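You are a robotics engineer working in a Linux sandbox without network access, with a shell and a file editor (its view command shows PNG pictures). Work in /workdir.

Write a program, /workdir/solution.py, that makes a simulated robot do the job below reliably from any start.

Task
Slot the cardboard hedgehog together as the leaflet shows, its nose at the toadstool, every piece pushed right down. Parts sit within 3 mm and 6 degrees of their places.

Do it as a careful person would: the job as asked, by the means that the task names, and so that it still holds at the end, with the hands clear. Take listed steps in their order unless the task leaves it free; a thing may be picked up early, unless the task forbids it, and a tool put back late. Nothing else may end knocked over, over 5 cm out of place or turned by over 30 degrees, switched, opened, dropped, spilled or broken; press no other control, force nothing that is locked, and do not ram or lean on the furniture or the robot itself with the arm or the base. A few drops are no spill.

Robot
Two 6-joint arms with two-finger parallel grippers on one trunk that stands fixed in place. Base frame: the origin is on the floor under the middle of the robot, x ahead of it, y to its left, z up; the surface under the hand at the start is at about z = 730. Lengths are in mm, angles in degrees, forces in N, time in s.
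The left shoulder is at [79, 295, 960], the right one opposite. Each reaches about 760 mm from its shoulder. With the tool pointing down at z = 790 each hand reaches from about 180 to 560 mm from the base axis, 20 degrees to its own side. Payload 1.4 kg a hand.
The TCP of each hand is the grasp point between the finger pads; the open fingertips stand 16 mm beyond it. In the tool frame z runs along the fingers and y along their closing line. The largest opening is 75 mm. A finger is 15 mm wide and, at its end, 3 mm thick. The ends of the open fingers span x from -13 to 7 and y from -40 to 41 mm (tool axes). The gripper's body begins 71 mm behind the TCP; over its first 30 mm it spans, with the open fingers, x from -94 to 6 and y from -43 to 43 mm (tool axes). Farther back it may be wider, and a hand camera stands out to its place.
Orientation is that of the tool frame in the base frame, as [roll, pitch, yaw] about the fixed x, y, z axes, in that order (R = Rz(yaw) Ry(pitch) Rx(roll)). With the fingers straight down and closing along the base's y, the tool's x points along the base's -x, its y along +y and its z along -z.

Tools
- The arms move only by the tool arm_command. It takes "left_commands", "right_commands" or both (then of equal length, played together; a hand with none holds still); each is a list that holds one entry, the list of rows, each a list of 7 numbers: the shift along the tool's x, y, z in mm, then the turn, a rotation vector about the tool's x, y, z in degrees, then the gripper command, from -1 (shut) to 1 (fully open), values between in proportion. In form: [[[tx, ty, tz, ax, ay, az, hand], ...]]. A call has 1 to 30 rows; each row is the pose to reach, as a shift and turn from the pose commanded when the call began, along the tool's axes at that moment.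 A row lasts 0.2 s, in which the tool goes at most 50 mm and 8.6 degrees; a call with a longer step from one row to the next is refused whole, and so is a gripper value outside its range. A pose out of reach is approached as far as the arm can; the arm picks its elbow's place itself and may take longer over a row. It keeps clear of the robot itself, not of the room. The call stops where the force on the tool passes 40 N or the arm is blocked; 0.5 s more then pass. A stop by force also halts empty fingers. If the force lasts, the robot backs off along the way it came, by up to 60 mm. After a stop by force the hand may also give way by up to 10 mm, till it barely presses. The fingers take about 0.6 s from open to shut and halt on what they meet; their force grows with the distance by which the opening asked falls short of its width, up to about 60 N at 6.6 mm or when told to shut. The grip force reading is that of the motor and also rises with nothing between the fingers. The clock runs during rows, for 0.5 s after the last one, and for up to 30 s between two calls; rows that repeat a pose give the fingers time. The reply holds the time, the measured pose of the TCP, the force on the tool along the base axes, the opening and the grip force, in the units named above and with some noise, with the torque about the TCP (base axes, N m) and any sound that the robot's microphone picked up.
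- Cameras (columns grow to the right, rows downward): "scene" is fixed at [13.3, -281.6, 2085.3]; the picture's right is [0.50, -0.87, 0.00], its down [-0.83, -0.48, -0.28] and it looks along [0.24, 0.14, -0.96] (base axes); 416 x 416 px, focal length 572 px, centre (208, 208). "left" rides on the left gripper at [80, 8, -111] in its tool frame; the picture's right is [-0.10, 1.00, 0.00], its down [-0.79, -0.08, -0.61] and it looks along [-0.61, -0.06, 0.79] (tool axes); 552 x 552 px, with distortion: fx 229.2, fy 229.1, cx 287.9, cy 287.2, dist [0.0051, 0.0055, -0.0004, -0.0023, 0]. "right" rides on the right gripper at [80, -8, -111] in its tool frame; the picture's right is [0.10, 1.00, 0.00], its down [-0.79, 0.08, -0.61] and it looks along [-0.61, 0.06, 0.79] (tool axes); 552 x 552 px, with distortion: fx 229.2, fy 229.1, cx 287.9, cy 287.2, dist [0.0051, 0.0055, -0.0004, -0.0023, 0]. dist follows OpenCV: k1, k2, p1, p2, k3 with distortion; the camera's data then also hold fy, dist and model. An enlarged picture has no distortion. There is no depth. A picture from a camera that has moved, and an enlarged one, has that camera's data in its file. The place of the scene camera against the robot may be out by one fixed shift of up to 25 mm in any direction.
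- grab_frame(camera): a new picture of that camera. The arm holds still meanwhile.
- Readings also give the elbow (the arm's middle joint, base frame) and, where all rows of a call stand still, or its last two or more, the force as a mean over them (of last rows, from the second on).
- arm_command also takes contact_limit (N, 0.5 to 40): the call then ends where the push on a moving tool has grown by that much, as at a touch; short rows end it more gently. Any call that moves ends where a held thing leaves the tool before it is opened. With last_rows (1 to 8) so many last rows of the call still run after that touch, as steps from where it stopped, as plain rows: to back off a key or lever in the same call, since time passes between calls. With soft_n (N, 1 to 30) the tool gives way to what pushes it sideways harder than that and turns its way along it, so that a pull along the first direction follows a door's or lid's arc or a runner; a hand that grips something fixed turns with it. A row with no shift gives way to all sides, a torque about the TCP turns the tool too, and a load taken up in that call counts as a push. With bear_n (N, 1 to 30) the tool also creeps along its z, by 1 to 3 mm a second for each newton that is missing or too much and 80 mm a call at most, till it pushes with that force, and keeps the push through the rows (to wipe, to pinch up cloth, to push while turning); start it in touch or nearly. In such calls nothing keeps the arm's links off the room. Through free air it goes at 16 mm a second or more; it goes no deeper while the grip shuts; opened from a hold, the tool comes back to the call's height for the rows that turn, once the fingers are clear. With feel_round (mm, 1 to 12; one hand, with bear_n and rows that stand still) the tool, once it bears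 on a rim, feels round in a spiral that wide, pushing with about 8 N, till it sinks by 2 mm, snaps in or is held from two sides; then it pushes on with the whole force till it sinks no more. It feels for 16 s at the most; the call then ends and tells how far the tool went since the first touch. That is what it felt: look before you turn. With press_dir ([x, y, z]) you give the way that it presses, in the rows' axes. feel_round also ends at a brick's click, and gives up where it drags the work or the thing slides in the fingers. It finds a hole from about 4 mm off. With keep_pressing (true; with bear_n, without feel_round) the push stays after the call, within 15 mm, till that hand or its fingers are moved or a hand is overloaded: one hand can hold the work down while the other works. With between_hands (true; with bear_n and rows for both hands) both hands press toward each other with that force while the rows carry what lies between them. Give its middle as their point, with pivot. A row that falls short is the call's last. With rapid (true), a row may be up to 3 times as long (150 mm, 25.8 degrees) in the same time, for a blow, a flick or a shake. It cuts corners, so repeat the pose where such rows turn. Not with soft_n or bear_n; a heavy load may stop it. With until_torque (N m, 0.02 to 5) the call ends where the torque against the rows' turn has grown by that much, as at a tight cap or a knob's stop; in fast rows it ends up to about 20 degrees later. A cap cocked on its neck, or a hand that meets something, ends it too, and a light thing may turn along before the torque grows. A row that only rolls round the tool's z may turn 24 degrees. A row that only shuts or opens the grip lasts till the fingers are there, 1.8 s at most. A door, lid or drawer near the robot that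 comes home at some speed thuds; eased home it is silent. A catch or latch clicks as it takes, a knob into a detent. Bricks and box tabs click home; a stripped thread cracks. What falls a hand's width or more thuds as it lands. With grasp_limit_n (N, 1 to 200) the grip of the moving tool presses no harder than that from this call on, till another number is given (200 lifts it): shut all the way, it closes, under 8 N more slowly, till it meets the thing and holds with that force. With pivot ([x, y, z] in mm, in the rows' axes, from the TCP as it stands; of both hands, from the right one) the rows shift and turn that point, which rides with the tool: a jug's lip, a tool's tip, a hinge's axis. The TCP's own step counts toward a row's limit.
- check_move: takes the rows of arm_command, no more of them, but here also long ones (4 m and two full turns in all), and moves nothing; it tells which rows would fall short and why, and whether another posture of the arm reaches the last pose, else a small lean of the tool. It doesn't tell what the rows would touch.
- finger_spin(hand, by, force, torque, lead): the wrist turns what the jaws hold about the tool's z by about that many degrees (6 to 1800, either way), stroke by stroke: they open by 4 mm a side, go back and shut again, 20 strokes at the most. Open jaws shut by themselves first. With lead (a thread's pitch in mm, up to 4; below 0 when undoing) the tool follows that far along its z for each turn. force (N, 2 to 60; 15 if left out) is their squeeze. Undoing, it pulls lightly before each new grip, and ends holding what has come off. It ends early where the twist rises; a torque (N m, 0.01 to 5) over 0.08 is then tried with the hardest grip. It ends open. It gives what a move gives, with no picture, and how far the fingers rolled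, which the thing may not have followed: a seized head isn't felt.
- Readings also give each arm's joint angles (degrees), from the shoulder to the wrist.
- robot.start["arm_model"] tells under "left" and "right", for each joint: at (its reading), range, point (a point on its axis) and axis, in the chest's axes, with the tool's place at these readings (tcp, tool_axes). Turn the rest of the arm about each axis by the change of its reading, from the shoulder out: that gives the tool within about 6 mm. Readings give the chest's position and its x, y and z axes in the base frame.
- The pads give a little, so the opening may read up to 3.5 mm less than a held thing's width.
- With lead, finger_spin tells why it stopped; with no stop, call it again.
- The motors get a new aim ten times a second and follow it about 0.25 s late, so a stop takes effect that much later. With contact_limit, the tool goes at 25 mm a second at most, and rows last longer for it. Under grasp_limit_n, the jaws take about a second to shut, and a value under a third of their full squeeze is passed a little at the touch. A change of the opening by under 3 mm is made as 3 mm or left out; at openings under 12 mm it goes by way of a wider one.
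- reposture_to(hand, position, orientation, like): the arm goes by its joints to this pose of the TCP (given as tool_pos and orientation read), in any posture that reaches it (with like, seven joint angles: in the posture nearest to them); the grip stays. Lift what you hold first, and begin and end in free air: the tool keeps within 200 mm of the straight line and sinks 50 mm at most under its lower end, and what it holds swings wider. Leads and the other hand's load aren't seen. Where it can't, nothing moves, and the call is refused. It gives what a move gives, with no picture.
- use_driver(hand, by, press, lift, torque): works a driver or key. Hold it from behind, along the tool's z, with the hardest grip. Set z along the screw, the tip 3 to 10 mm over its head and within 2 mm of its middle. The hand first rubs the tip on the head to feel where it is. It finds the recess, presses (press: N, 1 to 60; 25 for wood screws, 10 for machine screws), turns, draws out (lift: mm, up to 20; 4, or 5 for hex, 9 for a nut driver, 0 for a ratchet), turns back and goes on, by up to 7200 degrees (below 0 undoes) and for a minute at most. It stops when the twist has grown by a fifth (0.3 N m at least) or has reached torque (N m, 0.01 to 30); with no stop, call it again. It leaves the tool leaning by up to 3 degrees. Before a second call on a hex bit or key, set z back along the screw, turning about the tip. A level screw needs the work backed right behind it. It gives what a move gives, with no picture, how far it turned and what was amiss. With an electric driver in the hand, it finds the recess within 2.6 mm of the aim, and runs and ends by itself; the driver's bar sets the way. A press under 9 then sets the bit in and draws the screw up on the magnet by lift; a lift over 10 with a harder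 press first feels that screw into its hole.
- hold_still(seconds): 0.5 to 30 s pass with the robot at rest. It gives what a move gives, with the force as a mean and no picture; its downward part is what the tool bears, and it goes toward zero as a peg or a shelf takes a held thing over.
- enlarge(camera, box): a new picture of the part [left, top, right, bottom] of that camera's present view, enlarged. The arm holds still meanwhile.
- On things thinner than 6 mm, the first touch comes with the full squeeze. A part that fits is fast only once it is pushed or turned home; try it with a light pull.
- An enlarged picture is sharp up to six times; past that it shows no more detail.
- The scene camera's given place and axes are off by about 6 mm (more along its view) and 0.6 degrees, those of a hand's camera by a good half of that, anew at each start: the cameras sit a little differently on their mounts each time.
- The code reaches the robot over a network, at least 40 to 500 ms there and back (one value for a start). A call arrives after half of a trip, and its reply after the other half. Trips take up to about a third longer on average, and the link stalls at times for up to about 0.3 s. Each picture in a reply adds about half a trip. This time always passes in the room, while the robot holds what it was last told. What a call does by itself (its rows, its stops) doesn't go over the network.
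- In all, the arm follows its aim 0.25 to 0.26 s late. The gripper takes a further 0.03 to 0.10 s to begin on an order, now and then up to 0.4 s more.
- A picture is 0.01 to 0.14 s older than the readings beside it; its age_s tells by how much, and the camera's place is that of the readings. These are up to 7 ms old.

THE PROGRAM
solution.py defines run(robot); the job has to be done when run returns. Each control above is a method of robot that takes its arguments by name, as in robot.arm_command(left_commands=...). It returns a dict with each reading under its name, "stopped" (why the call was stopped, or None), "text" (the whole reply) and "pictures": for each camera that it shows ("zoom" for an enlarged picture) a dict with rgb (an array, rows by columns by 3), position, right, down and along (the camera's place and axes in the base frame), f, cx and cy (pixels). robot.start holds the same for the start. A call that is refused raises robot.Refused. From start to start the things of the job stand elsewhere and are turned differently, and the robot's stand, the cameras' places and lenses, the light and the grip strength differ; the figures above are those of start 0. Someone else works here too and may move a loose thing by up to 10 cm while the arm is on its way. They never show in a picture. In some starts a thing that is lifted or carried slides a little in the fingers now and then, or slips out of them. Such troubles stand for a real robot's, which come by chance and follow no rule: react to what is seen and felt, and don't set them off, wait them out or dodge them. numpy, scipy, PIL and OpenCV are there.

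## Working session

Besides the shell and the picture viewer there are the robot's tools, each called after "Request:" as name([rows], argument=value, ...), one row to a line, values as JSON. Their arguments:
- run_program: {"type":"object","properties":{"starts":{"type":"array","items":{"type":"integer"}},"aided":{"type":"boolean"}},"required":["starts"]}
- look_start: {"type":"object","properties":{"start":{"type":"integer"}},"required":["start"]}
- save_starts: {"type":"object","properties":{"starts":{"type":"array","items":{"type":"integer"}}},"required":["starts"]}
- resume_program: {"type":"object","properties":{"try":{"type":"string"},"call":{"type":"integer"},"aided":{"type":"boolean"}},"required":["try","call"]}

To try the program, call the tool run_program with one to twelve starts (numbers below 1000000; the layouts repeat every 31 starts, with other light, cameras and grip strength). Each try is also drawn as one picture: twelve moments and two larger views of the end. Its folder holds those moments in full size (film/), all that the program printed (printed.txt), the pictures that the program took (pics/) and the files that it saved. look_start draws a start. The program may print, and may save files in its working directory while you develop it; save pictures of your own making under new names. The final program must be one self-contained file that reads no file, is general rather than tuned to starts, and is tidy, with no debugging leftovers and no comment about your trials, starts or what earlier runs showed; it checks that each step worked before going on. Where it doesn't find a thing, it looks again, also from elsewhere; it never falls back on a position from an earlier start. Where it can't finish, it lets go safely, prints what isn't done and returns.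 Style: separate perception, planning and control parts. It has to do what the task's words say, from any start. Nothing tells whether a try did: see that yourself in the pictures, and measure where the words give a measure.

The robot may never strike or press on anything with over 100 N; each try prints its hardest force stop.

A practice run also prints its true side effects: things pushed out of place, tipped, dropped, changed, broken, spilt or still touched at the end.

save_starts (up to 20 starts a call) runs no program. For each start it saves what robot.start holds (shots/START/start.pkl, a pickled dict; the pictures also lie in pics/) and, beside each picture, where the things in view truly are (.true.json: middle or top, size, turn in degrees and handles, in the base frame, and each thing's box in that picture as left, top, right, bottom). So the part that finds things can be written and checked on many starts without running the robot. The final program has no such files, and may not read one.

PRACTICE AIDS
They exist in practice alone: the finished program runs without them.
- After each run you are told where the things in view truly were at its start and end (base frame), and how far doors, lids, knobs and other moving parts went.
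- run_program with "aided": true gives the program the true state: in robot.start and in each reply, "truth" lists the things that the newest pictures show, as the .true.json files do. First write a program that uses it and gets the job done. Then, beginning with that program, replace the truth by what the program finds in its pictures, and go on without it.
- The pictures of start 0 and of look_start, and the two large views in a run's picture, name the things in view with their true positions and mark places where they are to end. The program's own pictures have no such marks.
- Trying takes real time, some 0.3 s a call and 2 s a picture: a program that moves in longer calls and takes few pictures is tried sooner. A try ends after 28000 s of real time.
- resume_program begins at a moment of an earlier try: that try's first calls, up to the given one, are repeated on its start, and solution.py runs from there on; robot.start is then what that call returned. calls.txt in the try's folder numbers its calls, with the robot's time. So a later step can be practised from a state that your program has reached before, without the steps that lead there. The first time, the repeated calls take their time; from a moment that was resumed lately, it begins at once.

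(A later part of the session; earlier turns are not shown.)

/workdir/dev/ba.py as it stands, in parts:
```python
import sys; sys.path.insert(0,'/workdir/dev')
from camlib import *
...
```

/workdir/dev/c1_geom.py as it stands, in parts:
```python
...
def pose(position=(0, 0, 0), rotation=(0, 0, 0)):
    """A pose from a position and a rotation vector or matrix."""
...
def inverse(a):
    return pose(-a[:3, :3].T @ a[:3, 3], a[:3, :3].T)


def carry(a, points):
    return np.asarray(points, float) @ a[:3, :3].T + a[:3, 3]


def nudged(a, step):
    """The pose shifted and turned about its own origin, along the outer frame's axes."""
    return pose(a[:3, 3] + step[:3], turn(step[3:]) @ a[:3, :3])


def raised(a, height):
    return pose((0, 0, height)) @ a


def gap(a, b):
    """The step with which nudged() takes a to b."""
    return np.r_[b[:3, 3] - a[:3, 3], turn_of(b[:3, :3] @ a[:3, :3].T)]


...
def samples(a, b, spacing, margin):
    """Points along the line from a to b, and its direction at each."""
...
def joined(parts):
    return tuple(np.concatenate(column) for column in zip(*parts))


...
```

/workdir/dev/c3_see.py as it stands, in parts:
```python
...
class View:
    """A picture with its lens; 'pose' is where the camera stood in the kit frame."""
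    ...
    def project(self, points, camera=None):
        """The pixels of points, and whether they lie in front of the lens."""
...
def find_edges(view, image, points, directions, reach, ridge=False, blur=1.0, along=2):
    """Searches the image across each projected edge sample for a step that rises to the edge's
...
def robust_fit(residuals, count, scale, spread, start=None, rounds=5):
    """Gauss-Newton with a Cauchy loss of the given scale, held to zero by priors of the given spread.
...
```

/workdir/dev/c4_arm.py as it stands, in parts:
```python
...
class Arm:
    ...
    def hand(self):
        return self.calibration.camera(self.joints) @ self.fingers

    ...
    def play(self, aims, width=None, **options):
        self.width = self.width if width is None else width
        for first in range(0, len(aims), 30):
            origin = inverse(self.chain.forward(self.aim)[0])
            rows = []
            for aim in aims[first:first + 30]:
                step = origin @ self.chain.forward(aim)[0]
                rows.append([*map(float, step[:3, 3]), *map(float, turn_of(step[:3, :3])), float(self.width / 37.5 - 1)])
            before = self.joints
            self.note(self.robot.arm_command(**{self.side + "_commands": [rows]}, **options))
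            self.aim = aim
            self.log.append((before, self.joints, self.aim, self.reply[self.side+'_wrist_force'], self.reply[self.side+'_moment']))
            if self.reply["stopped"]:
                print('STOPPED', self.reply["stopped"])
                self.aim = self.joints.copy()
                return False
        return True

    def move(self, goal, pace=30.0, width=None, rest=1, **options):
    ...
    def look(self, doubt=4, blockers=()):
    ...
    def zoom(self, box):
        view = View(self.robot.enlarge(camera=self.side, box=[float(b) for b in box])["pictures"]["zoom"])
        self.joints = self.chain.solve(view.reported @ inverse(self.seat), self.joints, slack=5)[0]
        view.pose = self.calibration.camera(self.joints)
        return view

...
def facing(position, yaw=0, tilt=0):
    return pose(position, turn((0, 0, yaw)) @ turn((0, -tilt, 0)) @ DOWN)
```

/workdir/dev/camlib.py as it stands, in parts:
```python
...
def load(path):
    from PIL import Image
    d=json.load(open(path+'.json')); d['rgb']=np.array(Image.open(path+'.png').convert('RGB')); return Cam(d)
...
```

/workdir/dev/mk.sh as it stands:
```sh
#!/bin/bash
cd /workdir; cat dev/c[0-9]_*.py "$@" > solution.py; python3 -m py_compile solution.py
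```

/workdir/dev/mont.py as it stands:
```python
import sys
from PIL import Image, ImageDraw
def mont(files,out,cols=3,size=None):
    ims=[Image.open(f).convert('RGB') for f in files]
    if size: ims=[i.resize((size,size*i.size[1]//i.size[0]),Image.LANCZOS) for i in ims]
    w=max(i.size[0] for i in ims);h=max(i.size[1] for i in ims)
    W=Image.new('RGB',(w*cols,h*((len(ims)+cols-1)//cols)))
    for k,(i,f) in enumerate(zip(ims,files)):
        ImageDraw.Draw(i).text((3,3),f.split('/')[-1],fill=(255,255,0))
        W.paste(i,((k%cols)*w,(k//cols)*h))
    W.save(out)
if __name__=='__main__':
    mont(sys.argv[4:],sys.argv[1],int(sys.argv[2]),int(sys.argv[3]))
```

```bash
cd /workdir; cat > dev/util.py <<'E'
import glob, pickle, sys, os, json
import numpy as np, cv2
np.set_printoptions(suppress=True,linewidth=170)
src=''.join(open(f).read() for f in sorted(glob.glob('/workdir/dev/c[0-9]_*.py')))
open('/workdir/dev/_core.py','w').write(src)
sys.path.insert(0,'/workdir/dev')
from _core import *
def mkview(d):
    v=View(dict(rgb=d['rgb'],right=[1,0,0],down=[0,1,0],along=[0,0,1],position=[0,0,0],f=d['focal'][0],fy=d['focal'][1],cx=d['centre'][0]+.5,cy=d['centre'][1]+.5,dist=d['dist']))
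    v.pose=d['pose']; v.extra=d.get('extra'); return v
def save(path,im): cv2.imwrite(path,np.ascontiguousarray(np.clip(im,0,255).astype(np.uint8)[...,::-1]))
def rect(v,T,u0,u1,v0,v1,res,axes=(0,2),off=0,gain=1.5,du=10):
    a,b=np.meshgrid(u0+(np.arange(int((u1-u0)/res))+.5)*res,v1-(np.arange(int((v1-v0)/res))+.5)*res)
    X=np.full(a.shape+(3,),float(off)); X[...,axes[0]]=a; X[...,axes[1]]=b
    px,ok=v.project(carry(T,X)); px[~ok]=-10
    im=cv2.remap(v.rgb,px.astype(np.float32),None,cv2.INTER_CUBIC)
    im=np.ascontiguousarray((255*np.clip(im/255,0,1)**(1/gain)).astype(np.uint8))
    if du:
      for u in range(-400,400,du):
        x=int(round((u-u0)/res-.5))
        if 0<=x<im.shape[1]: im[::4,x]=(0,255,255); cv2.putText(im,str(u),(x+2,10),0,0.33,(255,255,255))
        y=int(round((v1-u)/res-.5))
        if 0<=y<im.shape[0]: im[y,::4]=(0,255,255); cv2.putText(im,str(u),(0,y-2),0,0.33,(255,255,255))
    return im
def tile(ims,cols):
    h=max(i.shape[0] for i in ims);w=max(i.shape[1] for i in ims)
    W=np.zeros((h*((len(ims)+cols-1)//cols),w*cols,3),np.uint8)
    for k,i in enumerate(ims): W[k//cols*h:k//cols*h+i.shape[0],k%cols*w:k%cols*w+i.shape[1]]=np.clip(i,0,255)
    return W
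def lastrun(k=1): return sorted(glob.glob('/workdir/runs/*/'))[-k]
E
python3 - <<'E'
import sys; sys.path.insert(0,'dev')
from util import *
o=pickle.load(open(lastrun()+'out.pkl','rb'))
ims=[]
for n,ax,off in (('side5',(0,2),0),('front5',(1,2),-10),('front40',(1,2),-10)):
    v=mkview(o[n]); H=v.extra; print((inverse(H)@v.pose)[:3,3].round())
    ims.append(rect(v,H,-55,55,-80,30,.2,ax,off,1.8)[::1])
for n in ('own5','ownz75','ownz5'): ims.append(255*(o[n]['rgb']/255)**.6)
save('pics/m.png',tile(ims,3))
E
```

```text
[ -9. 316. -38.]
[-318.   -9.  -38.]
[-318.   -9.  -38.]
```

View /workdir/pics/m.png

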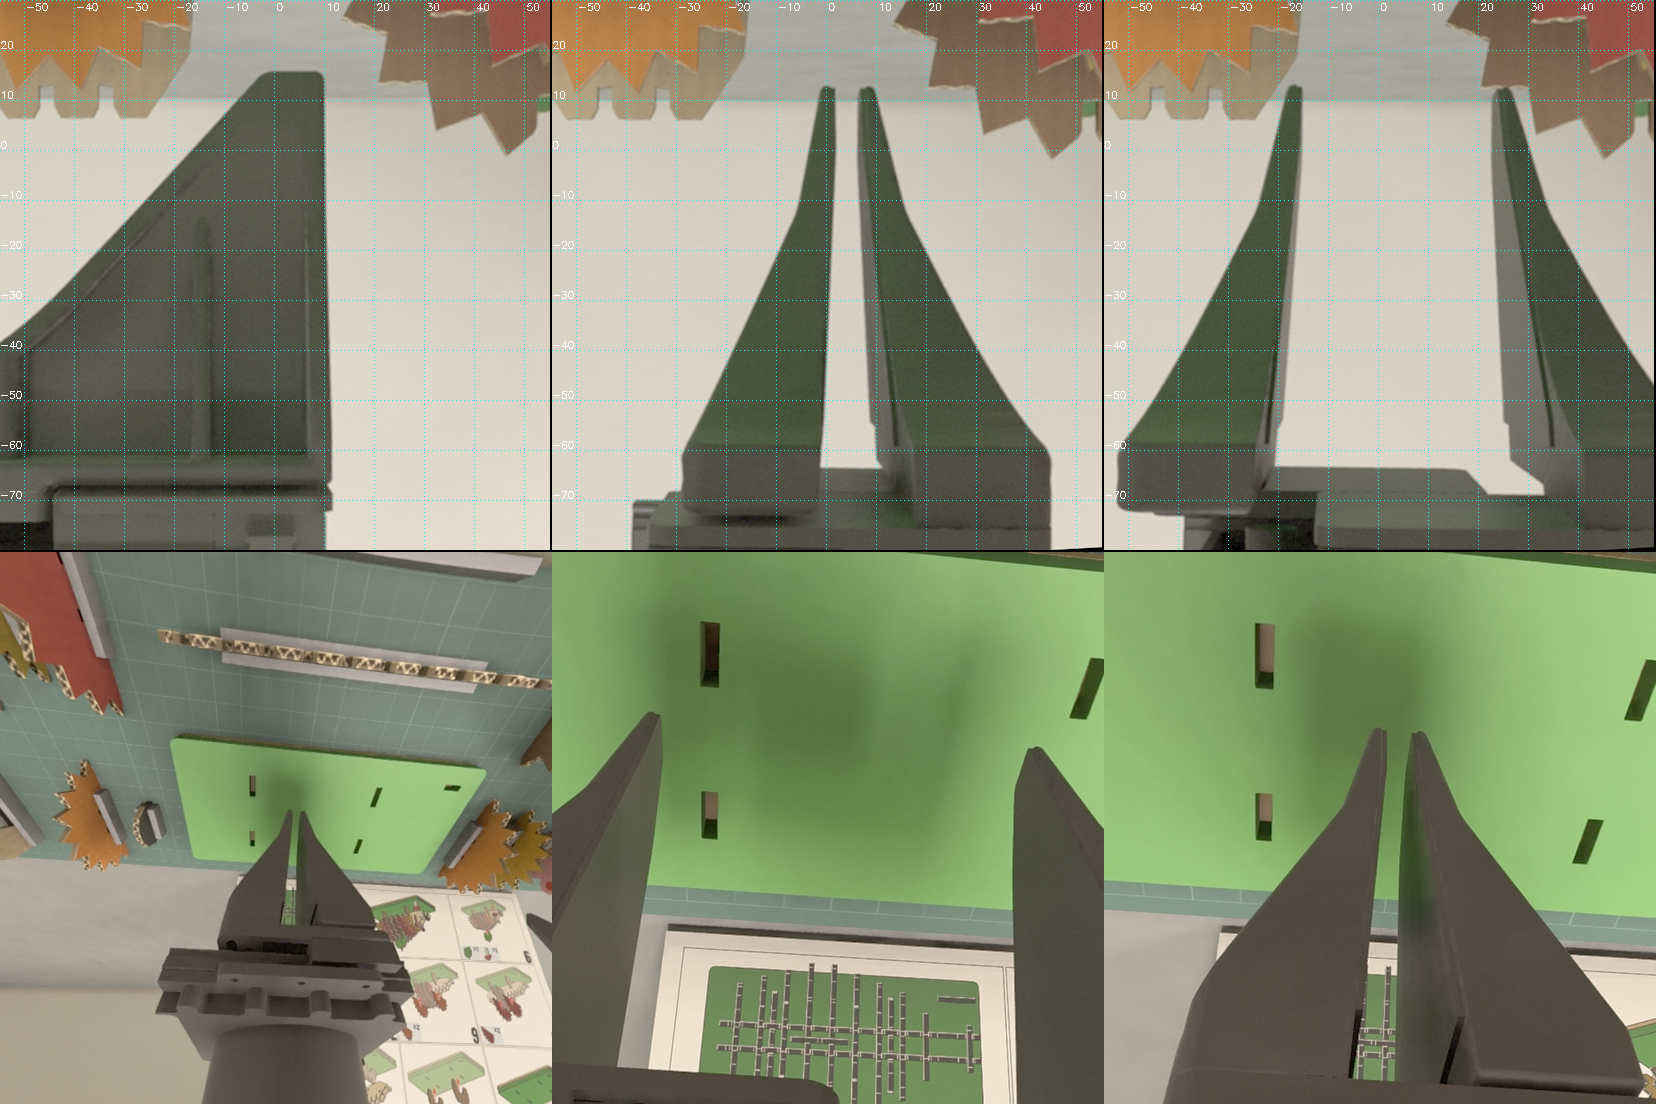

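```bash
cd /workdir; python3 - <<'E'
import sys; sys.path.insert(0,'dev')
from util import *
o=pickle.load(open(lastrun()+'out.pkl','rb'))
ims=[]
for n in ('ownz75','ownz5'):
    v=mkview(o[n]); H=v.extra@pose((3.0,3.5,-.3))
    ims.append(rect(v,H,-65,65,-45,22,.1,(1,2),6.5,1.8,5))
save('pics/m.png',tile(ims,1))
E
```

```text
(no output)
```

View /workdir/pics/m.png

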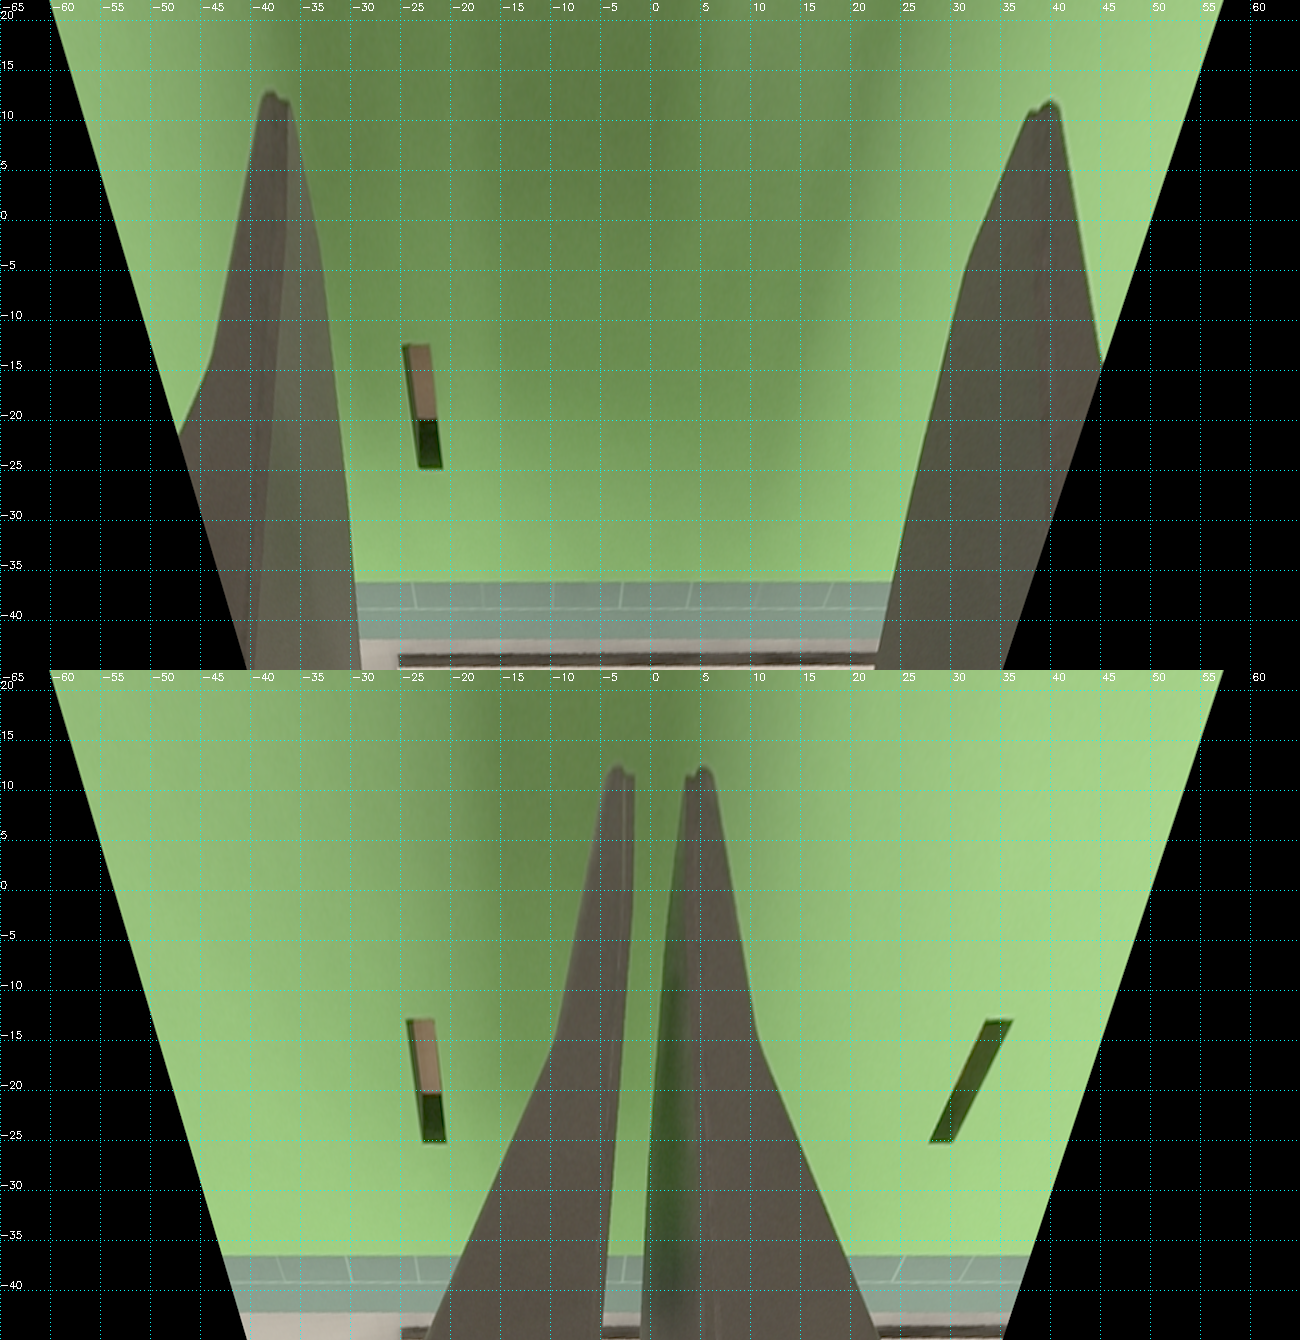

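```bash
cd /workdir; cat >> dev/c3_see.py <<'E'
def finger_edges(opening):
    """Samples on the outer outlines of both fingers, as a hand's own camera sees them."""
    parts = []
    for sign in (1, -1):
        corners = [(FINGER_FACE, sign * (opening / 2 + y), z) for y, z in FINGER_OUTLINE][::sign]
        parts += [samples(a, b, spacing, 0.1 * np.linalg.norm(np.subtract(a, b)))
                  for a, b, spacing in zip(corners, corners[1:], (0.15, 1.2, 1.2)[::sign])]
    return joined(parts)


def locate_fingers(shots, guess):
    """The hand's pose in its camera's frame, from pictures of the fingers at known openings."""
    step, spread = np.zeros(6), np.array([4, 4, 4, 0.4, 0.4, 0.4])
    for reach in (9, 5, 2.5, 1.2, 0.8):
        seen = []
        for view, opening in shots:
            view.pose = inverse(nudged(guess, step))
            points, directions = finger_edges(opening)
            pixels = reach * view.focal[0] / 145
            index, found, normal, strength = find_edges(view, np.log(view.rgb[..., 1] + 15), points, directions, pixels, along=1)
            good = strength > 0.03
            seen.append((view, points[index][good], found[good], normal[good]))
        step, r, _ = robust_fit(
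            lambda s: np.concatenate([((view.project(points, inverse(nudged(guess, s)))[0] - found) * normal).sum(1)
                                      for view, points, found, normal in seen]),
            6, max(0.5, pixels / 5), spread, step)
    return nudged(guess, step), np.sum(np.abs(r) < 1.0) / sum(len(finger_edges(w)[0]) for _, w in shots)


E
cat >> dev/c2_kit.py <<'E'
FINGER_FACE = 6.5
FINGER_OUTLINE = [(1.0, 12.3), (2.3, 12.3), (7.3, -14.5), (17.9, -40)]
E
python3 - <<'E'
import sys; sys.path.insert(0,'dev')
from util import *
o=pickle.load(open(lastrun()+'out.pkl','rb'))
v=mkview(o['own5']); g=inverse(v.pose)@v.extra
for sh in ([('ownz75',75)],[('ownz75',75),('ownz5',5.5)],[('own75',75),('own5',5.5)]):
    F,q=locate_fingers([(mkview(o[n]),w) for n,w in sh],g); print(gap(np.eye(4),inverse(g)@F).round(2),q)
E
cat > dev/t_shapes.py <<'E'
import pickle
def run(robot):
    np.set_printoptions(suppress=True,linewidth=170)
    kit=pose((475,-50,750))
    L=Arm(robot,'left',kit);R=Arm(robot,'right',kit)
    out={}
    def keep(name,v,extra=None): out[name]=dict(rgb=v.rgb.astype(np.uint8),pose=v.pose,focal=v.focal,centre=v.centre,dist=v.distortion,extra=extra)
    for a,s in ((L,1),(R,-1)):
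        a.move(facing((-110,150*s,190),0,0)); a.look(25)
        a.move(facing((-60,60*s,130),0,10)); a.look(12)
        sh=[(a.zoom([180,190,400,410]),a.opening)]
        a.move(a.hand,width=24,rest=4); sh.append((a.zoom([180,190,400,410]),a.opening))
        F,q=locate_fingers(sh,a.fingers); print(gap(np.eye(4),inverse(a.fingers)@F).round(2),q); a.fingers=F
        a.move(facing((-110,200*s,190),0,0))
    def watch(o,point,size,name,extra):
        v=o.look(3); px=v.project(np.array(point))[0]; h=size*229/np.linalg.norm(point-v.pose[:3,3])/2
        keep(name,o.zoom([px[0]-h,px[1]-h,px[0]+h,px[1]+h]),extra)
    def show(a,o,name,x,y,h,w,yaw=0,tilt=0):
        s=1 if a is L else -1
        P=pose((x,y,0),(0,0,yaw)); G=facing((-16*np.sin(np.radians(tilt)),0,h-17+16*np.cos(np.radians(tilt))),0,tilt)
        a.move(raised(P@G,70),width=24); a.look(8); a.move(raised(P@G,20)); a.look(4); a.move(P@G,pace=5); a.look(3); a.move(P@G)
        a.move(a.hand,width=0,rest=5); v=a.look(3); G2=inverse(P)@a.hand; print(name,'grip',gap(G,G2).round(1),a.opening,a.reply[a.side+'_grasp_force'])
        keep(name+'_own0',v,P); keep(name+'_ownz0',a.zoom([190,130,390,330]),P); back=a.hand
        a.move(raised(back,30),pace=5);a.move(raised(back,90))
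        S=pose((-40,40*s,70))
        a.move(raised(S@G,20));a.move(S@G,rest=3); v=a.look(8); S=a.hand@inverse(G2)
        keep(name+'_own',v,S);keep(name+'_ownz',a.zoom([190,130,390,330]),S)
        watch(o,S[:3,3]+[0,0,h/2],w+25,name,S)
        if w>200:
            for d in (-70,70): watch(o,S[:3,3]+[d,0,h/2],150,name+str(d),S)
        a.move(raised(S@G,20))
        a.move(raised(back,90)); a.look(6); a.move(raised(back,18)); a.look(3); a.move(raised(back,15)); a.look(3); a.move(back,pace=3); a.move(a.hand,width=24,rest=4); a.move(raised(back,100))
    L.move(facing((-40,130,150),-90,30)); L.look(8)
    show(R,L,'arch',25,-310,57,88,0,15);show(R,L,'brown',-140,-265,77,148);show(R,L,'red',-140,-175,69,132);show(R,L,'orange',25,-220,61,116,0,15)
    show(R,L,'yellow',-140,-220,53,100);show(R,L,'nose',25,-175,35,44,0,15);show(R,L,'apple',-140,-310,66,56)
    show(R,L,'flank',-125,0,46,254,90)
    L.move(facing((-110,200,190),0,0))
    R.move(facing((-40,-130,150),90,30)); R.look(8)
    show(L,R,'ear',25,265,44,61,0,15);show(L,R,'toad',-140,310,52,38)
    out['logs']=(L.log,R.log)
    pickle.dump(out,open('out.pkl','wb'))
E
dev/mk.sh dev/t_shapes.py
```

```text
[ 2.85  4.44 -0.16 -0.5   0.17  0.12] 0.5930232558139535
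[ 2.8   4.41  0.01 -0.64  0.14  0.01] 0.8081395348837209
[ 2.59  4.45 -0.36 -0.61 -0.12  0.08] 1.0
```

Request:
run_program(starts=[5])

```text
start 5: the program crashed; ended at 5 s after 6 calls; force stops 0; side effects: none; picture: runs/009_start5/film.png
truly, at the start (base frame, mm): leg arch middle [500.0, 260.0, 778.0], turned -90.0 degrees; leg arch middle [500.0, -360.0, 778.0], turned -90.0 degrees; hedgehog flank middle [350.0, -43.0, 773.0], turned -90.0 degrees; hedgehog flank middle [295.0, -43.0, 773.0], turned -90.0 degrees; yellow spiny rib middle [500.0, 170.0, 777.0], turned -90.0 degrees; orange spiny rib middle [500.0, 125.0, 781.0], turned -90.0 degrees; red spiny rib middle [335.0, 215.0, 785.0], turned -90.0 degrees; brown spiny rib middle [335.0, 125.0, 788.0], turned -90.0 degrees; brown spiny rib middle [335.0, -315.0, 788.0], turned -90.0 degrees; red spiny rib middle [335.0, -225.0, 785.0], turned -90.0 degrees; orange spiny rib middle [500.0, -270.0, 781.0], turned -90.0 degrees; yellow spiny rib middle [335.0, -270.0, 777.0], turned -90.0 degrees; ear piece middle [500.0, 215.0, 775.0], turned -90.0 degrees; nose piece middle [500.0, -225.0, 767.0], turned -90.0 degrees; card apple middle [335.0, -360.0, 783.0], turned 0.0 degrees; card toadstool middle [335.0, 260.0, 776.0], turned 0.0 degrees
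truly, at the end (base frame, mm): leg arch middle [500.0, 260.0, 778.0], turned -90.0 degrees; leg arch middle [500.0, -360.0, 778.0], turned -90.0 degrees; hedgehog flank middle [350.0, -43.0, 773.0], turned -90.0 degrees; hedgehog flank middle [295.0, -43.0, 773.0], turned -90.0 degrees; yellow spiny rib middle [500.0, 170.0, 777.0], turned -90.0 degrees; orange spiny rib middle [500.0, 125.0, 781.0], turned -90.0 degrees; red spiny rib middle [335.0, 215.0, 785.0], turned -90.0 degrees; brown spiny rib middle [335.0, 125.0, 788.0], turned -90.0 degrees; brown spiny rib middle [335.0, -315.0, 788.0], turned -90.0 degrees; red spiny rib middle [335.0, -225.0, 785.0], turned -90.0 degrees; orange spiny rib middle [500.0, -270.0, 781.0], turned -90.0 degrees; yellow spiny rib middle [335.0, -270.0, 777.0], turned -90.0 degrees; ear piece middle [500.0, 215.0, 775.0], turned -90.0 degrees; nose piece middle [500.0, -225.0, 767.0], turned -90.0 degrees; card apple middle [335.0, -360.0, 783.0], turned 0.0 degrees; card toadstool middle [335.0, 260.0, 776.0], turned 0.0 degrees
left look [6.9 1.  2.2 0.6 2.5 0.1] [245.   420.     0.97   0.87] [0.33 0.23 0.16 0.04 0.06 0.02]
left look [-1.   0.7 -0.4  0.2  0.  -0. ] [274.   583.     0.82   0.92] [0.17 0.14 0.09 0.03 0.03 0.01]
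Traceback (most recent call last):
  File "solution.py", line 448, in run
    a.move(a.hand,width=24,rest=4); sh.append((a.zoom([180,190,400,410]),a.opening))
    ~~~~~~^^^^^^^^^^^^^^^^^^^^^^^^
  File "solution.py", line 414, in move
    return self.play(aims + aims[-1:] * rest, width, **options)
           ~~~~~~~~~^^^^^^^^^^^^^^^^^^^^^^^^^^^^^^^^^^^^^^^^^^^
  File "solution.py", line 393, in play
    self.note(self.robot.arm_command(**{self.side + "_commands": [rows]}, **options))
              ~~~~~~~~~~~~~~~~~~~~~~^^^^^^^^^^^^^^^^^^^^^^^^^^^^^^^^^^^^^^^^^^^^^^^^
Refused: row 1 steps farther than a row can; nothing moved
```

```bash
cd /workdir; d=$(ls -d runs/*/ | tail -1); grep -v look $d/printed.txt | head -34
```

```text
Traceback (most recent call last):
  File "solution.py", line 448, in run
    a.move(a.hand,width=24,rest=4); sh.append((a.zoom([180,190,400,410]),a.opening))
    ~~~~~~^^^^^^^^^^^^^^^^^^^^^^^^
  File "solution.py", line 414, in move
    return self.play(aims + aims[-1:] * rest, width, **options)
           ~~~~~~~~~^^^^^^^^^^^^^^^^^^^^^^^^^^^^^^^^^^^^^^^^^^^
  File "solution.py", line 393, in play
    self.note(self.robot.arm_command(**{self.side + "_commands": [rows]}, **options))
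              ~~~~~~~~~~~~~~~~~~~~~~^^^^^^^^^^^^^^^^^^^^^^^^^^^^^^^^^^^^^^^^^^^^^^^^
Refused: row 1 steps farther than a row can; nothing moved
```

```bash
cd /workdir; python3 - <<'E'
s=open('dev/c4_arm.py').read()
s=s.replace("""            if self.reply["stopped"]:
                print('STOPPED', self.reply["stopped"])""","""            if self.reply["stopped"] or np.abs(self.aim - self.joints).max() > 6:
                print('STOPPED', self.reply["stopped"], (self.aim - self.joints).round(1), self.reply['text'][-300:])""")
open('dev/c4_arm.py','w').write(s)
s=open('dev/t_shapes.py').read()
s=s.replace("    for a,s in ((L,1),(R,-1)):\n","    R.move(facing((-150,-250,210),0,0))\n    for a,s in ((L,1),(R,-1)):\n")
open('dev/t_shapes.py','w').write(s)
E
dev/mk.sh dev/t_shapes.py
```

```text
(no output)
```

Request:
run_program(starts=[5])

```text
start 5: the program crashed; ended at 356 s after 290 calls; force stops 0; side effects: hog toadstool is still touched; picture: runs/010_start5/film.png
truly, at the start (base frame, mm): leg arch middle [500.0, 260.0, 778.0], turned -90.0 degrees; leg arch middle [500.0, -360.0, 778.0], turned -90.0 degrees; hedgehog flank middle [350.0, -43.0, 773.0], turned -90.0 degrees; hedgehog flank middle [295.0, -43.0, 773.0], turned -90.0 degrees; yellow spiny rib middle [500.0, 170.0, 777.0], turned -90.0 degrees; orange spiny rib middle [500.0, 125.0, 781.0], turned -90.0 degrees; red spiny rib middle [335.0, 215.0, 785.0], turned -90.0 degrees; brown spiny rib middle [335.0, 125.0, 788.0], turned -90.0 degrees; brown spiny rib middle [335.0, -315.0, 788.0], turned -90.0 degrees; red spiny rib middle [335.0, -225.0, 785.0], turned -90.0 degrees; orange spiny rib middle [500.0, -270.0, 781.0], turned -90.0 degrees; yellow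 spiny rib middle [335.0, -270.0, 777.0], turned -90.0 degrees; ear piece middle [500.0, 215.0, 775.0], turned -90.0 degrees; nose piece middle [500.0, -225.0, 767.0], turned -90.0 degrees; card apple middle [335.0, -360.0, 783.0], turned 0.0 degrees; card toadstool middle [335.0, 260.0, 776.0], turned 0.0 degrees
truly, at the end (base frame, mm): leg arch middle [500.0, 260.0, 778.0], turned -90.0 degrees; hedgehog flank middle [350.0, -43.0, 773.0], turned -90.0 degrees; hedgehog flank middle [295.0, -43.0, 773.0], turned -90.0 degrees; yellow spiny rib middle [500.0, 170.0, 777.0], turned -90.0 degrees; orange spiny rib middle [500.0, 125.0, 781.0], turned -90.0 degrees; red spiny rib middle [335.0, 215.0, 785.0], turned -90.0 degrees; brown spiny rib middle [335.0, 125.0, 788.0], turned -90.0 degrees; brown spiny rib middle [332.0, -315.0, 788.0], turned -90.0 degrees; red spiny rib middle [335.0, -257.0, 785.0], turned -90.0 degrees; orange spiny rib middle [499.0, -299.0, 761.0], turned 90.0 degrees; yellow spiny rib middle [336.0, -270.0, 777.0], turned -90.0 degrees; ear piece middle [500.0, 215.0, 775.0], turned -90.0 degrees; nose piece middle [498.0, -225.0, 767.0], turned -90.0 degrees; card apple middle [333.0, -360.0, 783.0], turned 0.0 degrees; card toadstool middle [333.0, 260.0, 867.0], turned 0.0 degrees; meadow plinth middle [475.0, -50.0, 759.0], turned -90.0 degrees
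 [278.   515.     1.     0.95] [0.15 0.13 0.09 0.03 0.03 0.01]
right look [-0.1 -0.1  0.2 -0.   0.   0. ] [277.   506.     0.99   0.95] [0.14 0.13 0.09 0.03 0.03 0.01]
right look [-0.3  1.2  0.8 -0.1  0.1 -0.2] [285.   340.     1.     0.98] [0.18 0.08 0.11 0.03 0.04 0.02]
left look [ 0.5 -2.2  1.2 -0.4 -0.1 -0.2] [112.   299.     0.86   0.9 ] [0.22 0.18 0.13 0.04 0.06 0.02]
left look [ 0.5  0.5 -0.1 -0.  -0.1 -0. ] [ 80.   271.     0.82   0.89] [0.15 0.12 0.09 0.03 0.06 0.02]
left look [ 0.9  1.5 -0.  -0.   0.1  0.2] [ 52.   252.     0.88   0.86] [0.13 0.11 0.09 0.04 0.06 0.02]
left look [ 0.1 -0.1 -0.5  0.  -0.   0. ] [ 56.   270.     0.84   0.84] [0.12 0.11 0.09 0.04 0.05 0.02]
ear grip [-1.6 -0.7 -1.8  0.2  0.1 -0.1] 4.2 58.2
left look [-1.5 -0.7 -1.4  0.4  0.2 -0.2] [270.   460.     0.81   0.9 ] [0.11 0.11 0.09 0.02 0.03 0.01]
right look [-0.   0.1  0.  -0.  -0.  -0. ] [285.   345.     0.99   0.97] [0.18 0.08 0.11 0.03 0.03 0.02]
left look [-0.4 -1.   1.7 -0.3 -0.2  0.2] [121.   328.     0.86   0.93] [0.25 0.2  0.15 0.05 0.07 0.02]
left look [ 1.2  1.1 -0.1 -0.2 -0.   0. ] [ 81.   276.     0.86   0.88] [0.14 0.11 0.09 0.03 0.05 0.02]
left look [-0.3  0.3  0.1  0.   0.   0. ] [ 76.   270.     0.84   0.88] [0.14 0.11 0.09 0.03 0.06 0.02]
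left look [-0.8 -1.4 -0.7 -0.1 -0.2 -0.2] [239.   363.     0.67   0.91] [0.2  0.14 0.19 0.03 0.05 0.02]
left look [-1.3 -0.8 -0.7  0.1 -0.6  0.2] [180.   347.     0.96   0.88] [0.13 0.12 0.14 0.03 0.04 0.02]
left look [1.5 1.  0.1 0.  0.2 0.1] [108.   301.     0.75   0.9 ] [0.15 0.13 0.15 0.04 0.05 0.02]
left look [-0.2  0.2 -0.  -0.   0.1  0. ] [108.   275.     0.86   0.89] [0.16 0.14 0.14 0.04 0.05 0.02]
toad grip [ 0.4 -0.1  0.1 -0.1 -0.2  0.1] 3.9 58.4
Traceback (most recent call last):
  File "solution.py", line 476, in run
    show(L,R,'ear',25,265,44,61,0,15);show(L,R,'toad',-140,310,52,38)
                                      ~~~~^^^^^^^^^^^^^^^^^^^^^^^^^^^
  File "solution.py", line 463, in show
    a.move(raised(S@G,20));a.move(S@G,rest=3); v=a.look(8); S=a.hand@inverse(G2)
    ~~~~~~^^^^^^^^^^^^^^^^
  File "solution.py", line 411, in move
    raise RuntimeError(f'out of reach {k}/{count} {joints.round(1)} {miss}')
RuntimeError: out of reach 10/10 [37.5 73.4  7.3 91.8 90.4 37.7] 5.037827337220392
```

```bash
cd /workdir; d=$(ls -d runs/*/ | tail -1); grep -v look $d/printed.txt | head -34
```

```text
[-0.77  2.94  1.19 -0.03 -0.13  0.25] 0.9186046511627907
[ 2.71  4.43  0.12 -0.63 -0.05 -0.01] 0.872093023255814
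arch grip [-0.  -0.  -0.8 -0.3 -0.   0.2] 4.0 58.1
brown grip [ 0.4  0.1 -0.2  0.1  0.1  0. ] 4.2 58.1
red grip [ 0.7  0.5  0.6 -0.2  0.  -0. ] 4.2 58.0
orange grip [ 0.6  0.7 -0.1 -0.2  0.1  0.1] 4.4 58.3
yellow grip [ 0.8  9.3 12.9  2.8 -0.1 -0.3] 15.4 58.4
nose grip [ 1.1 -0.6 -0.1 -0.1 -0.3 -0.2] 4.3 57.6
apple grip [ 0.4  0.6 -0.   0.   0.1 -0.2] 4.3 57.9
STOPPED None [ 5.6  6.  -7.8  2.   0.  -7.1] ht hand out of reach, approached as far as the arm can: row 12 (row 12: the arm would meet the other arm; short by 20.0 mm and 6.0 degrees)
right joints allow a turn about the tool's z of: [160.0, 0.0]
chest position: [0.1, -0.0, 960.0]
chest axes: [[1.0, 0.0, 0.0], [0.0, 1.0, 0.0], [0.0, 0.0, 1.0]]
STOPPED None [ 5.5  9.1 -1.1 -8.3 -1.1 -7.2] ight hand out of reach, approached as far as the arm can: row 1 (row 1: the arm would meet the other arm; short by 27.0 mm and 5.0 degrees)
right joints allow a turn about the tool's z of: [160.0, 0.0]
chest position: [0.1, -0.0, 960.0]
chest axes: [[1.0, 0.0, 0.0], [0.0, 1.0, 0.0], [0.0, 0.0, 1.0]]
STOPPED None [  5.5  11.2   0.5 -11.9  -1.1  -7.2] right hand out of reach, approached as far as the arm can: row 1 (row 1: the arm would meet the other arm; short by 8.0 mm and 1.0 degrees)
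right joints allow a turn about the tool's z of: [160.0, 0.0]
chest position: [0.1, -0.0, 960.0]
chest axes: [[1.0, 0.0, 0.0], [0.0, 1.0, 0.0], [0.0, 0.0, 1.0]]
STOPPED None [  5.5  11.2   0.5 -11.9  -1.1  -7.2] ight hand out of reach, approached as far as the arm can: row 1 (row 1: the arm would meet the other arm; short by 32.0 mm and 5.0 degrees)
right joints allow a turn about the tool's z of: [160.0, 0.0]
chest position: [0.1, -0.0, 960.0]
chest axes: [[1.0, 0.0, 0.0], [0.0, 1.0, 0.0], [0.0, 0.0, 1.0]]
flank grip [-41.5  -1.1  75.2  -0.6   0.6 -12. ] 0.0 41.3
ear grip [-1.6 -0.7 -1.8  0.2  0.1 -0.1] 4.2 58.2
toad grip [ 0.4 -0.1  0.1 -0.1 -0.2  0.1] 3.9 58.4
Traceback (most recent call last):
  File "solution.py", line 476, in run
```

```bash
cd /workdir/runs/010_start5/pics; ls *zoom.png | tr '\n' ' '; z=($(ls *zoom.png)); python3 /workdir/dev/mont.py /workdir/pics/m.png 4 400 ${z[4]} ${z[5]} ${z[6]} ${z[9]} ${z[10]} ${z[11]} ${z[12]} ${z[15]} ${z[18]} ${z[19]} ${z[20]} ${z[21]} ${z[24]} ${z[30]} ${z[31]} ${z[32]}
```

```text
007_zoom.png 009_zoom.png 017_zoom.png 019_zoom.png 035_zoom.png 043_zoom.png 045_zoom.png 069_zoom.png 077_zoom.png 079_zoom.png 103_zoom.png 110_zoom.png 112_zoom.png 135_zoom.png 142_zoom.png 144_zoom.png 167_zoom.png 174_zoom.png 176_zoom.png 198_zoom.png 205_zoom.png 207_zoom.png 229_zoom.png 236_zoom.png 238_zoom.png 259_zoom.png 266_zoom.png 268_zoom.png 270_zoom.png 272_zoom.png 297_zoom.png 304_zoom.png 306_zoom.png 327_zoom.png 
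```

View /workdir/pics/m.png

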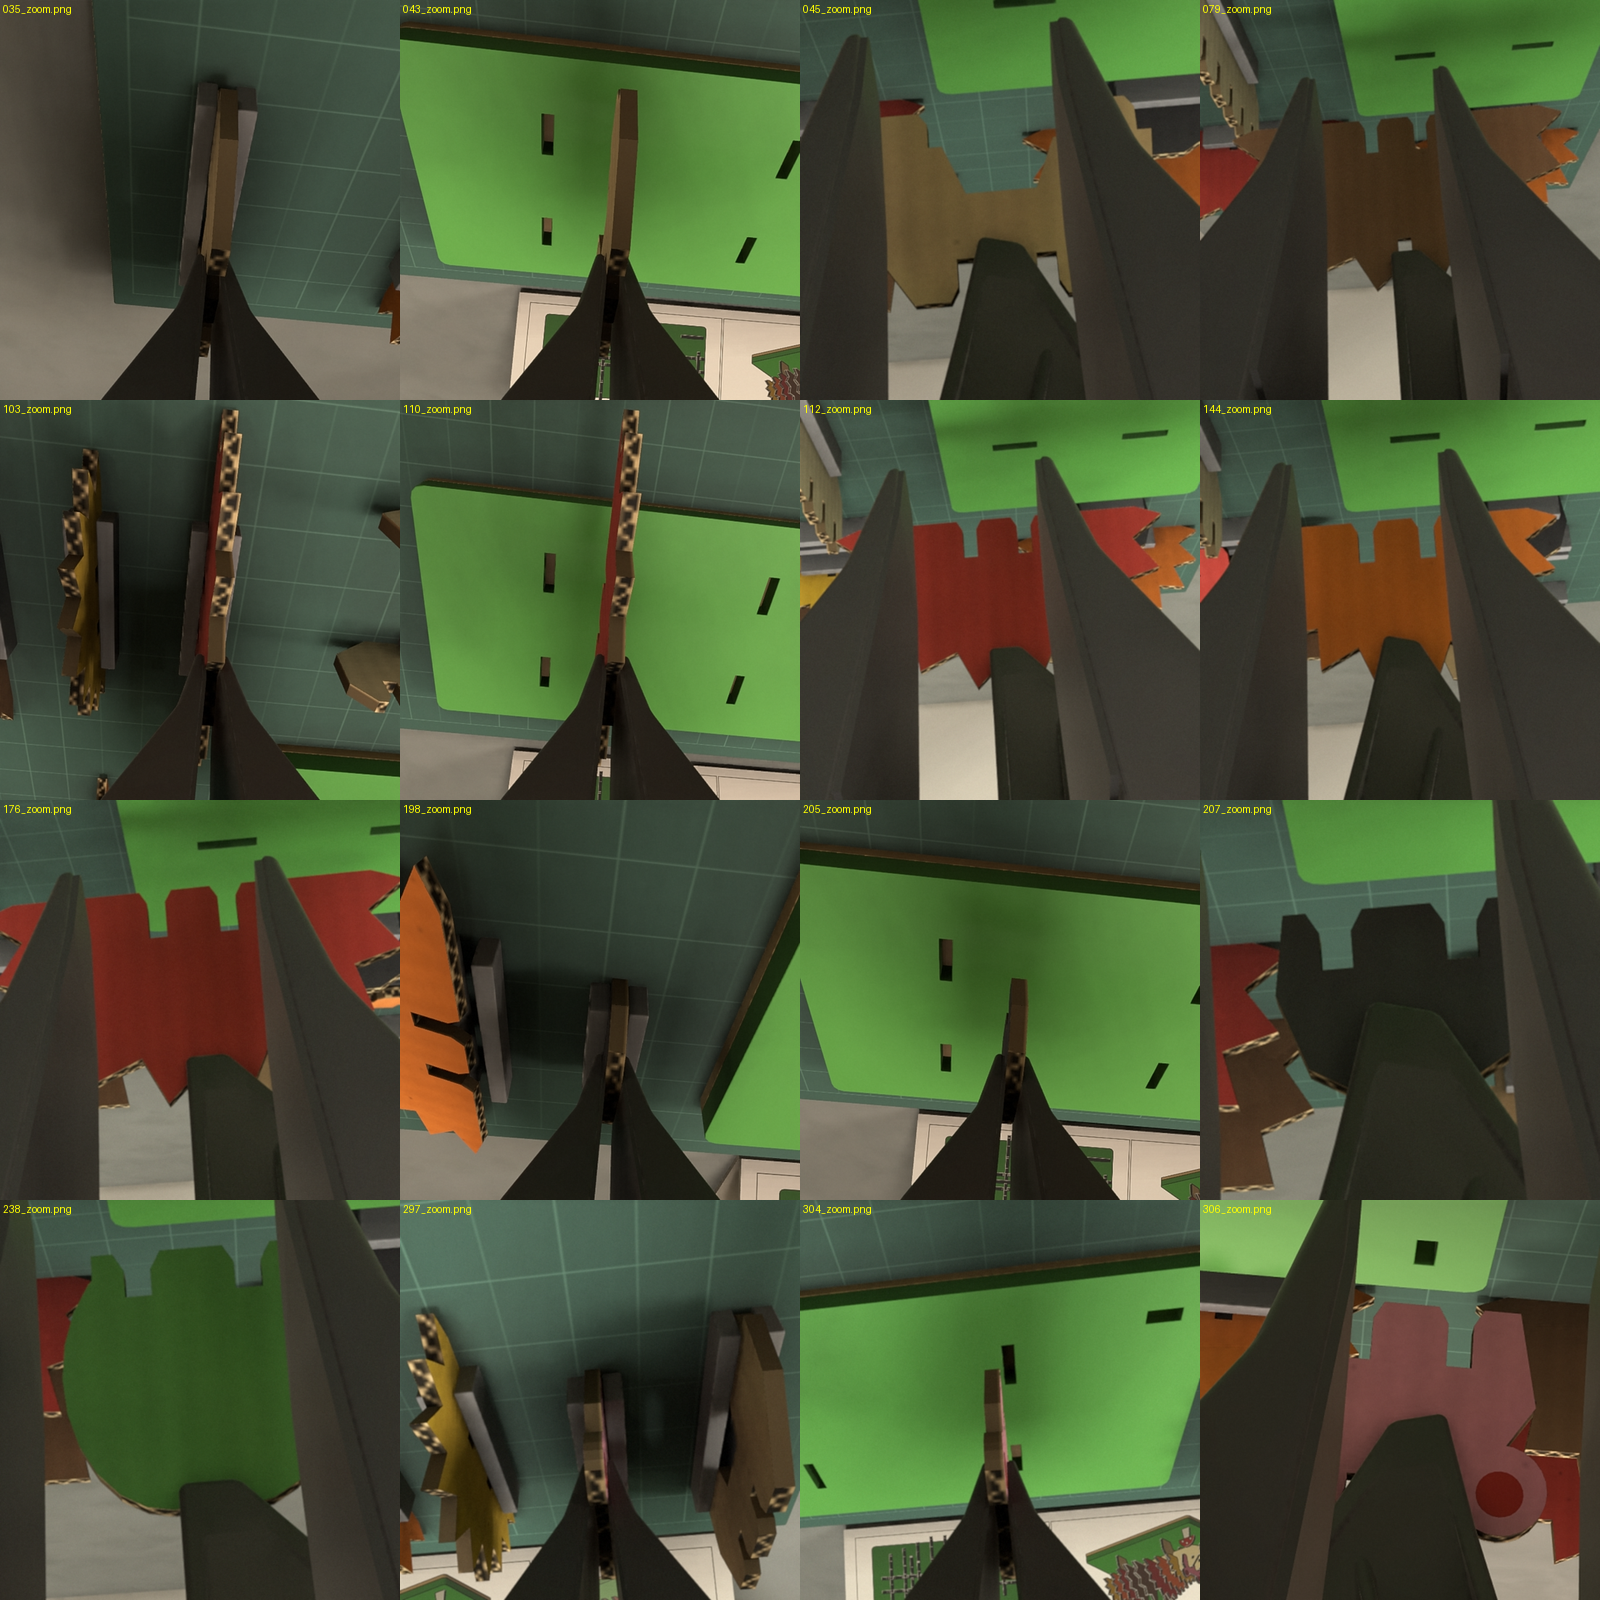

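```bash
cd /workdir; python3 - <<'E'
s=open('dev/t_shapes.py').read()
a=s.index("        a.move(raised(back,30),pace=5)"); 
s=s[:a]+'''        a.move(raised(back,30),pace=5);a.move(raised(back,90))
        S=pose((-110,-20 if a is R else 20,62))
        a.move(raised(S@G,20));a.move(S@G,rest=3); v=a.look(8); S=a.hand@inverse(G2)
        keep(name+'_own',v,S);keep(name+'_ownz',a.zoom([190,130,390,330]),S)
        watch(o,S[:3,3]+[0,0,h/2],w+25,name,S)
        if w>200:
            for d in (-70,70): watch(o,S[:3,3]+[d,0,h/2],150,name+str(d),S)
        pickle.dump(out,open('out.pkl','wb'))
        a.move(raised(S@G,40))
        a.move(pose((-110,420*s,95))@G); a.move(pose((-110,420*s,30))@G); a.move(a.hand,width=24,rest=3); a.move(raised(a.hand,100))
    L.move(facing((-110,130,205),-90,50),width=0); L.look(8)
    show(R,L,'arch',25,-310,57,88,0,15);show(R,L,'brown',-140,-265,75,148);show(R,L,'red',-140,-175,69,132);show(R,L,'orange',25,-220,61,116,0,15)
    show(R,L,'yellow',-140,-220,53,100);show(R,L,'nose',25,-175,37,44,0,15);show(R,L,'apple',-140,-310,60,56)
    L.move(facing((-110,250,205),-90,50))
    _m=R.move
    def lifted(goal,**k):
        if abs(goal[1,3]+20)<5 and abs(goal[0,0])>.9 and L.hand[1,3]>200: 
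            _m(goal,**k); L.move(facing((-110,130,205),-90,50))
        else: _m(goal,**k)
    R.move=lifted
    show(R,L,'flank',-125,0,46,254,90)
    R.move=_m
    L.move(facing((-110,200,190),0,0))
    R.move(facing((-110,-130,205),90,50),width=0); R.look(8)
    show(L,R,'ear',25,265,44,61,0,15);show(L,R,'toad',-140,310,52,38)
    out['logs']=(L.log,R.log)
    pickle.dump(out,open('out.pkl','wb'))
'''
open('dev/t_shapes.py','w').write(s)
E
dev/mk.sh dev/t_shapes.py
```

```text
(no output)
```

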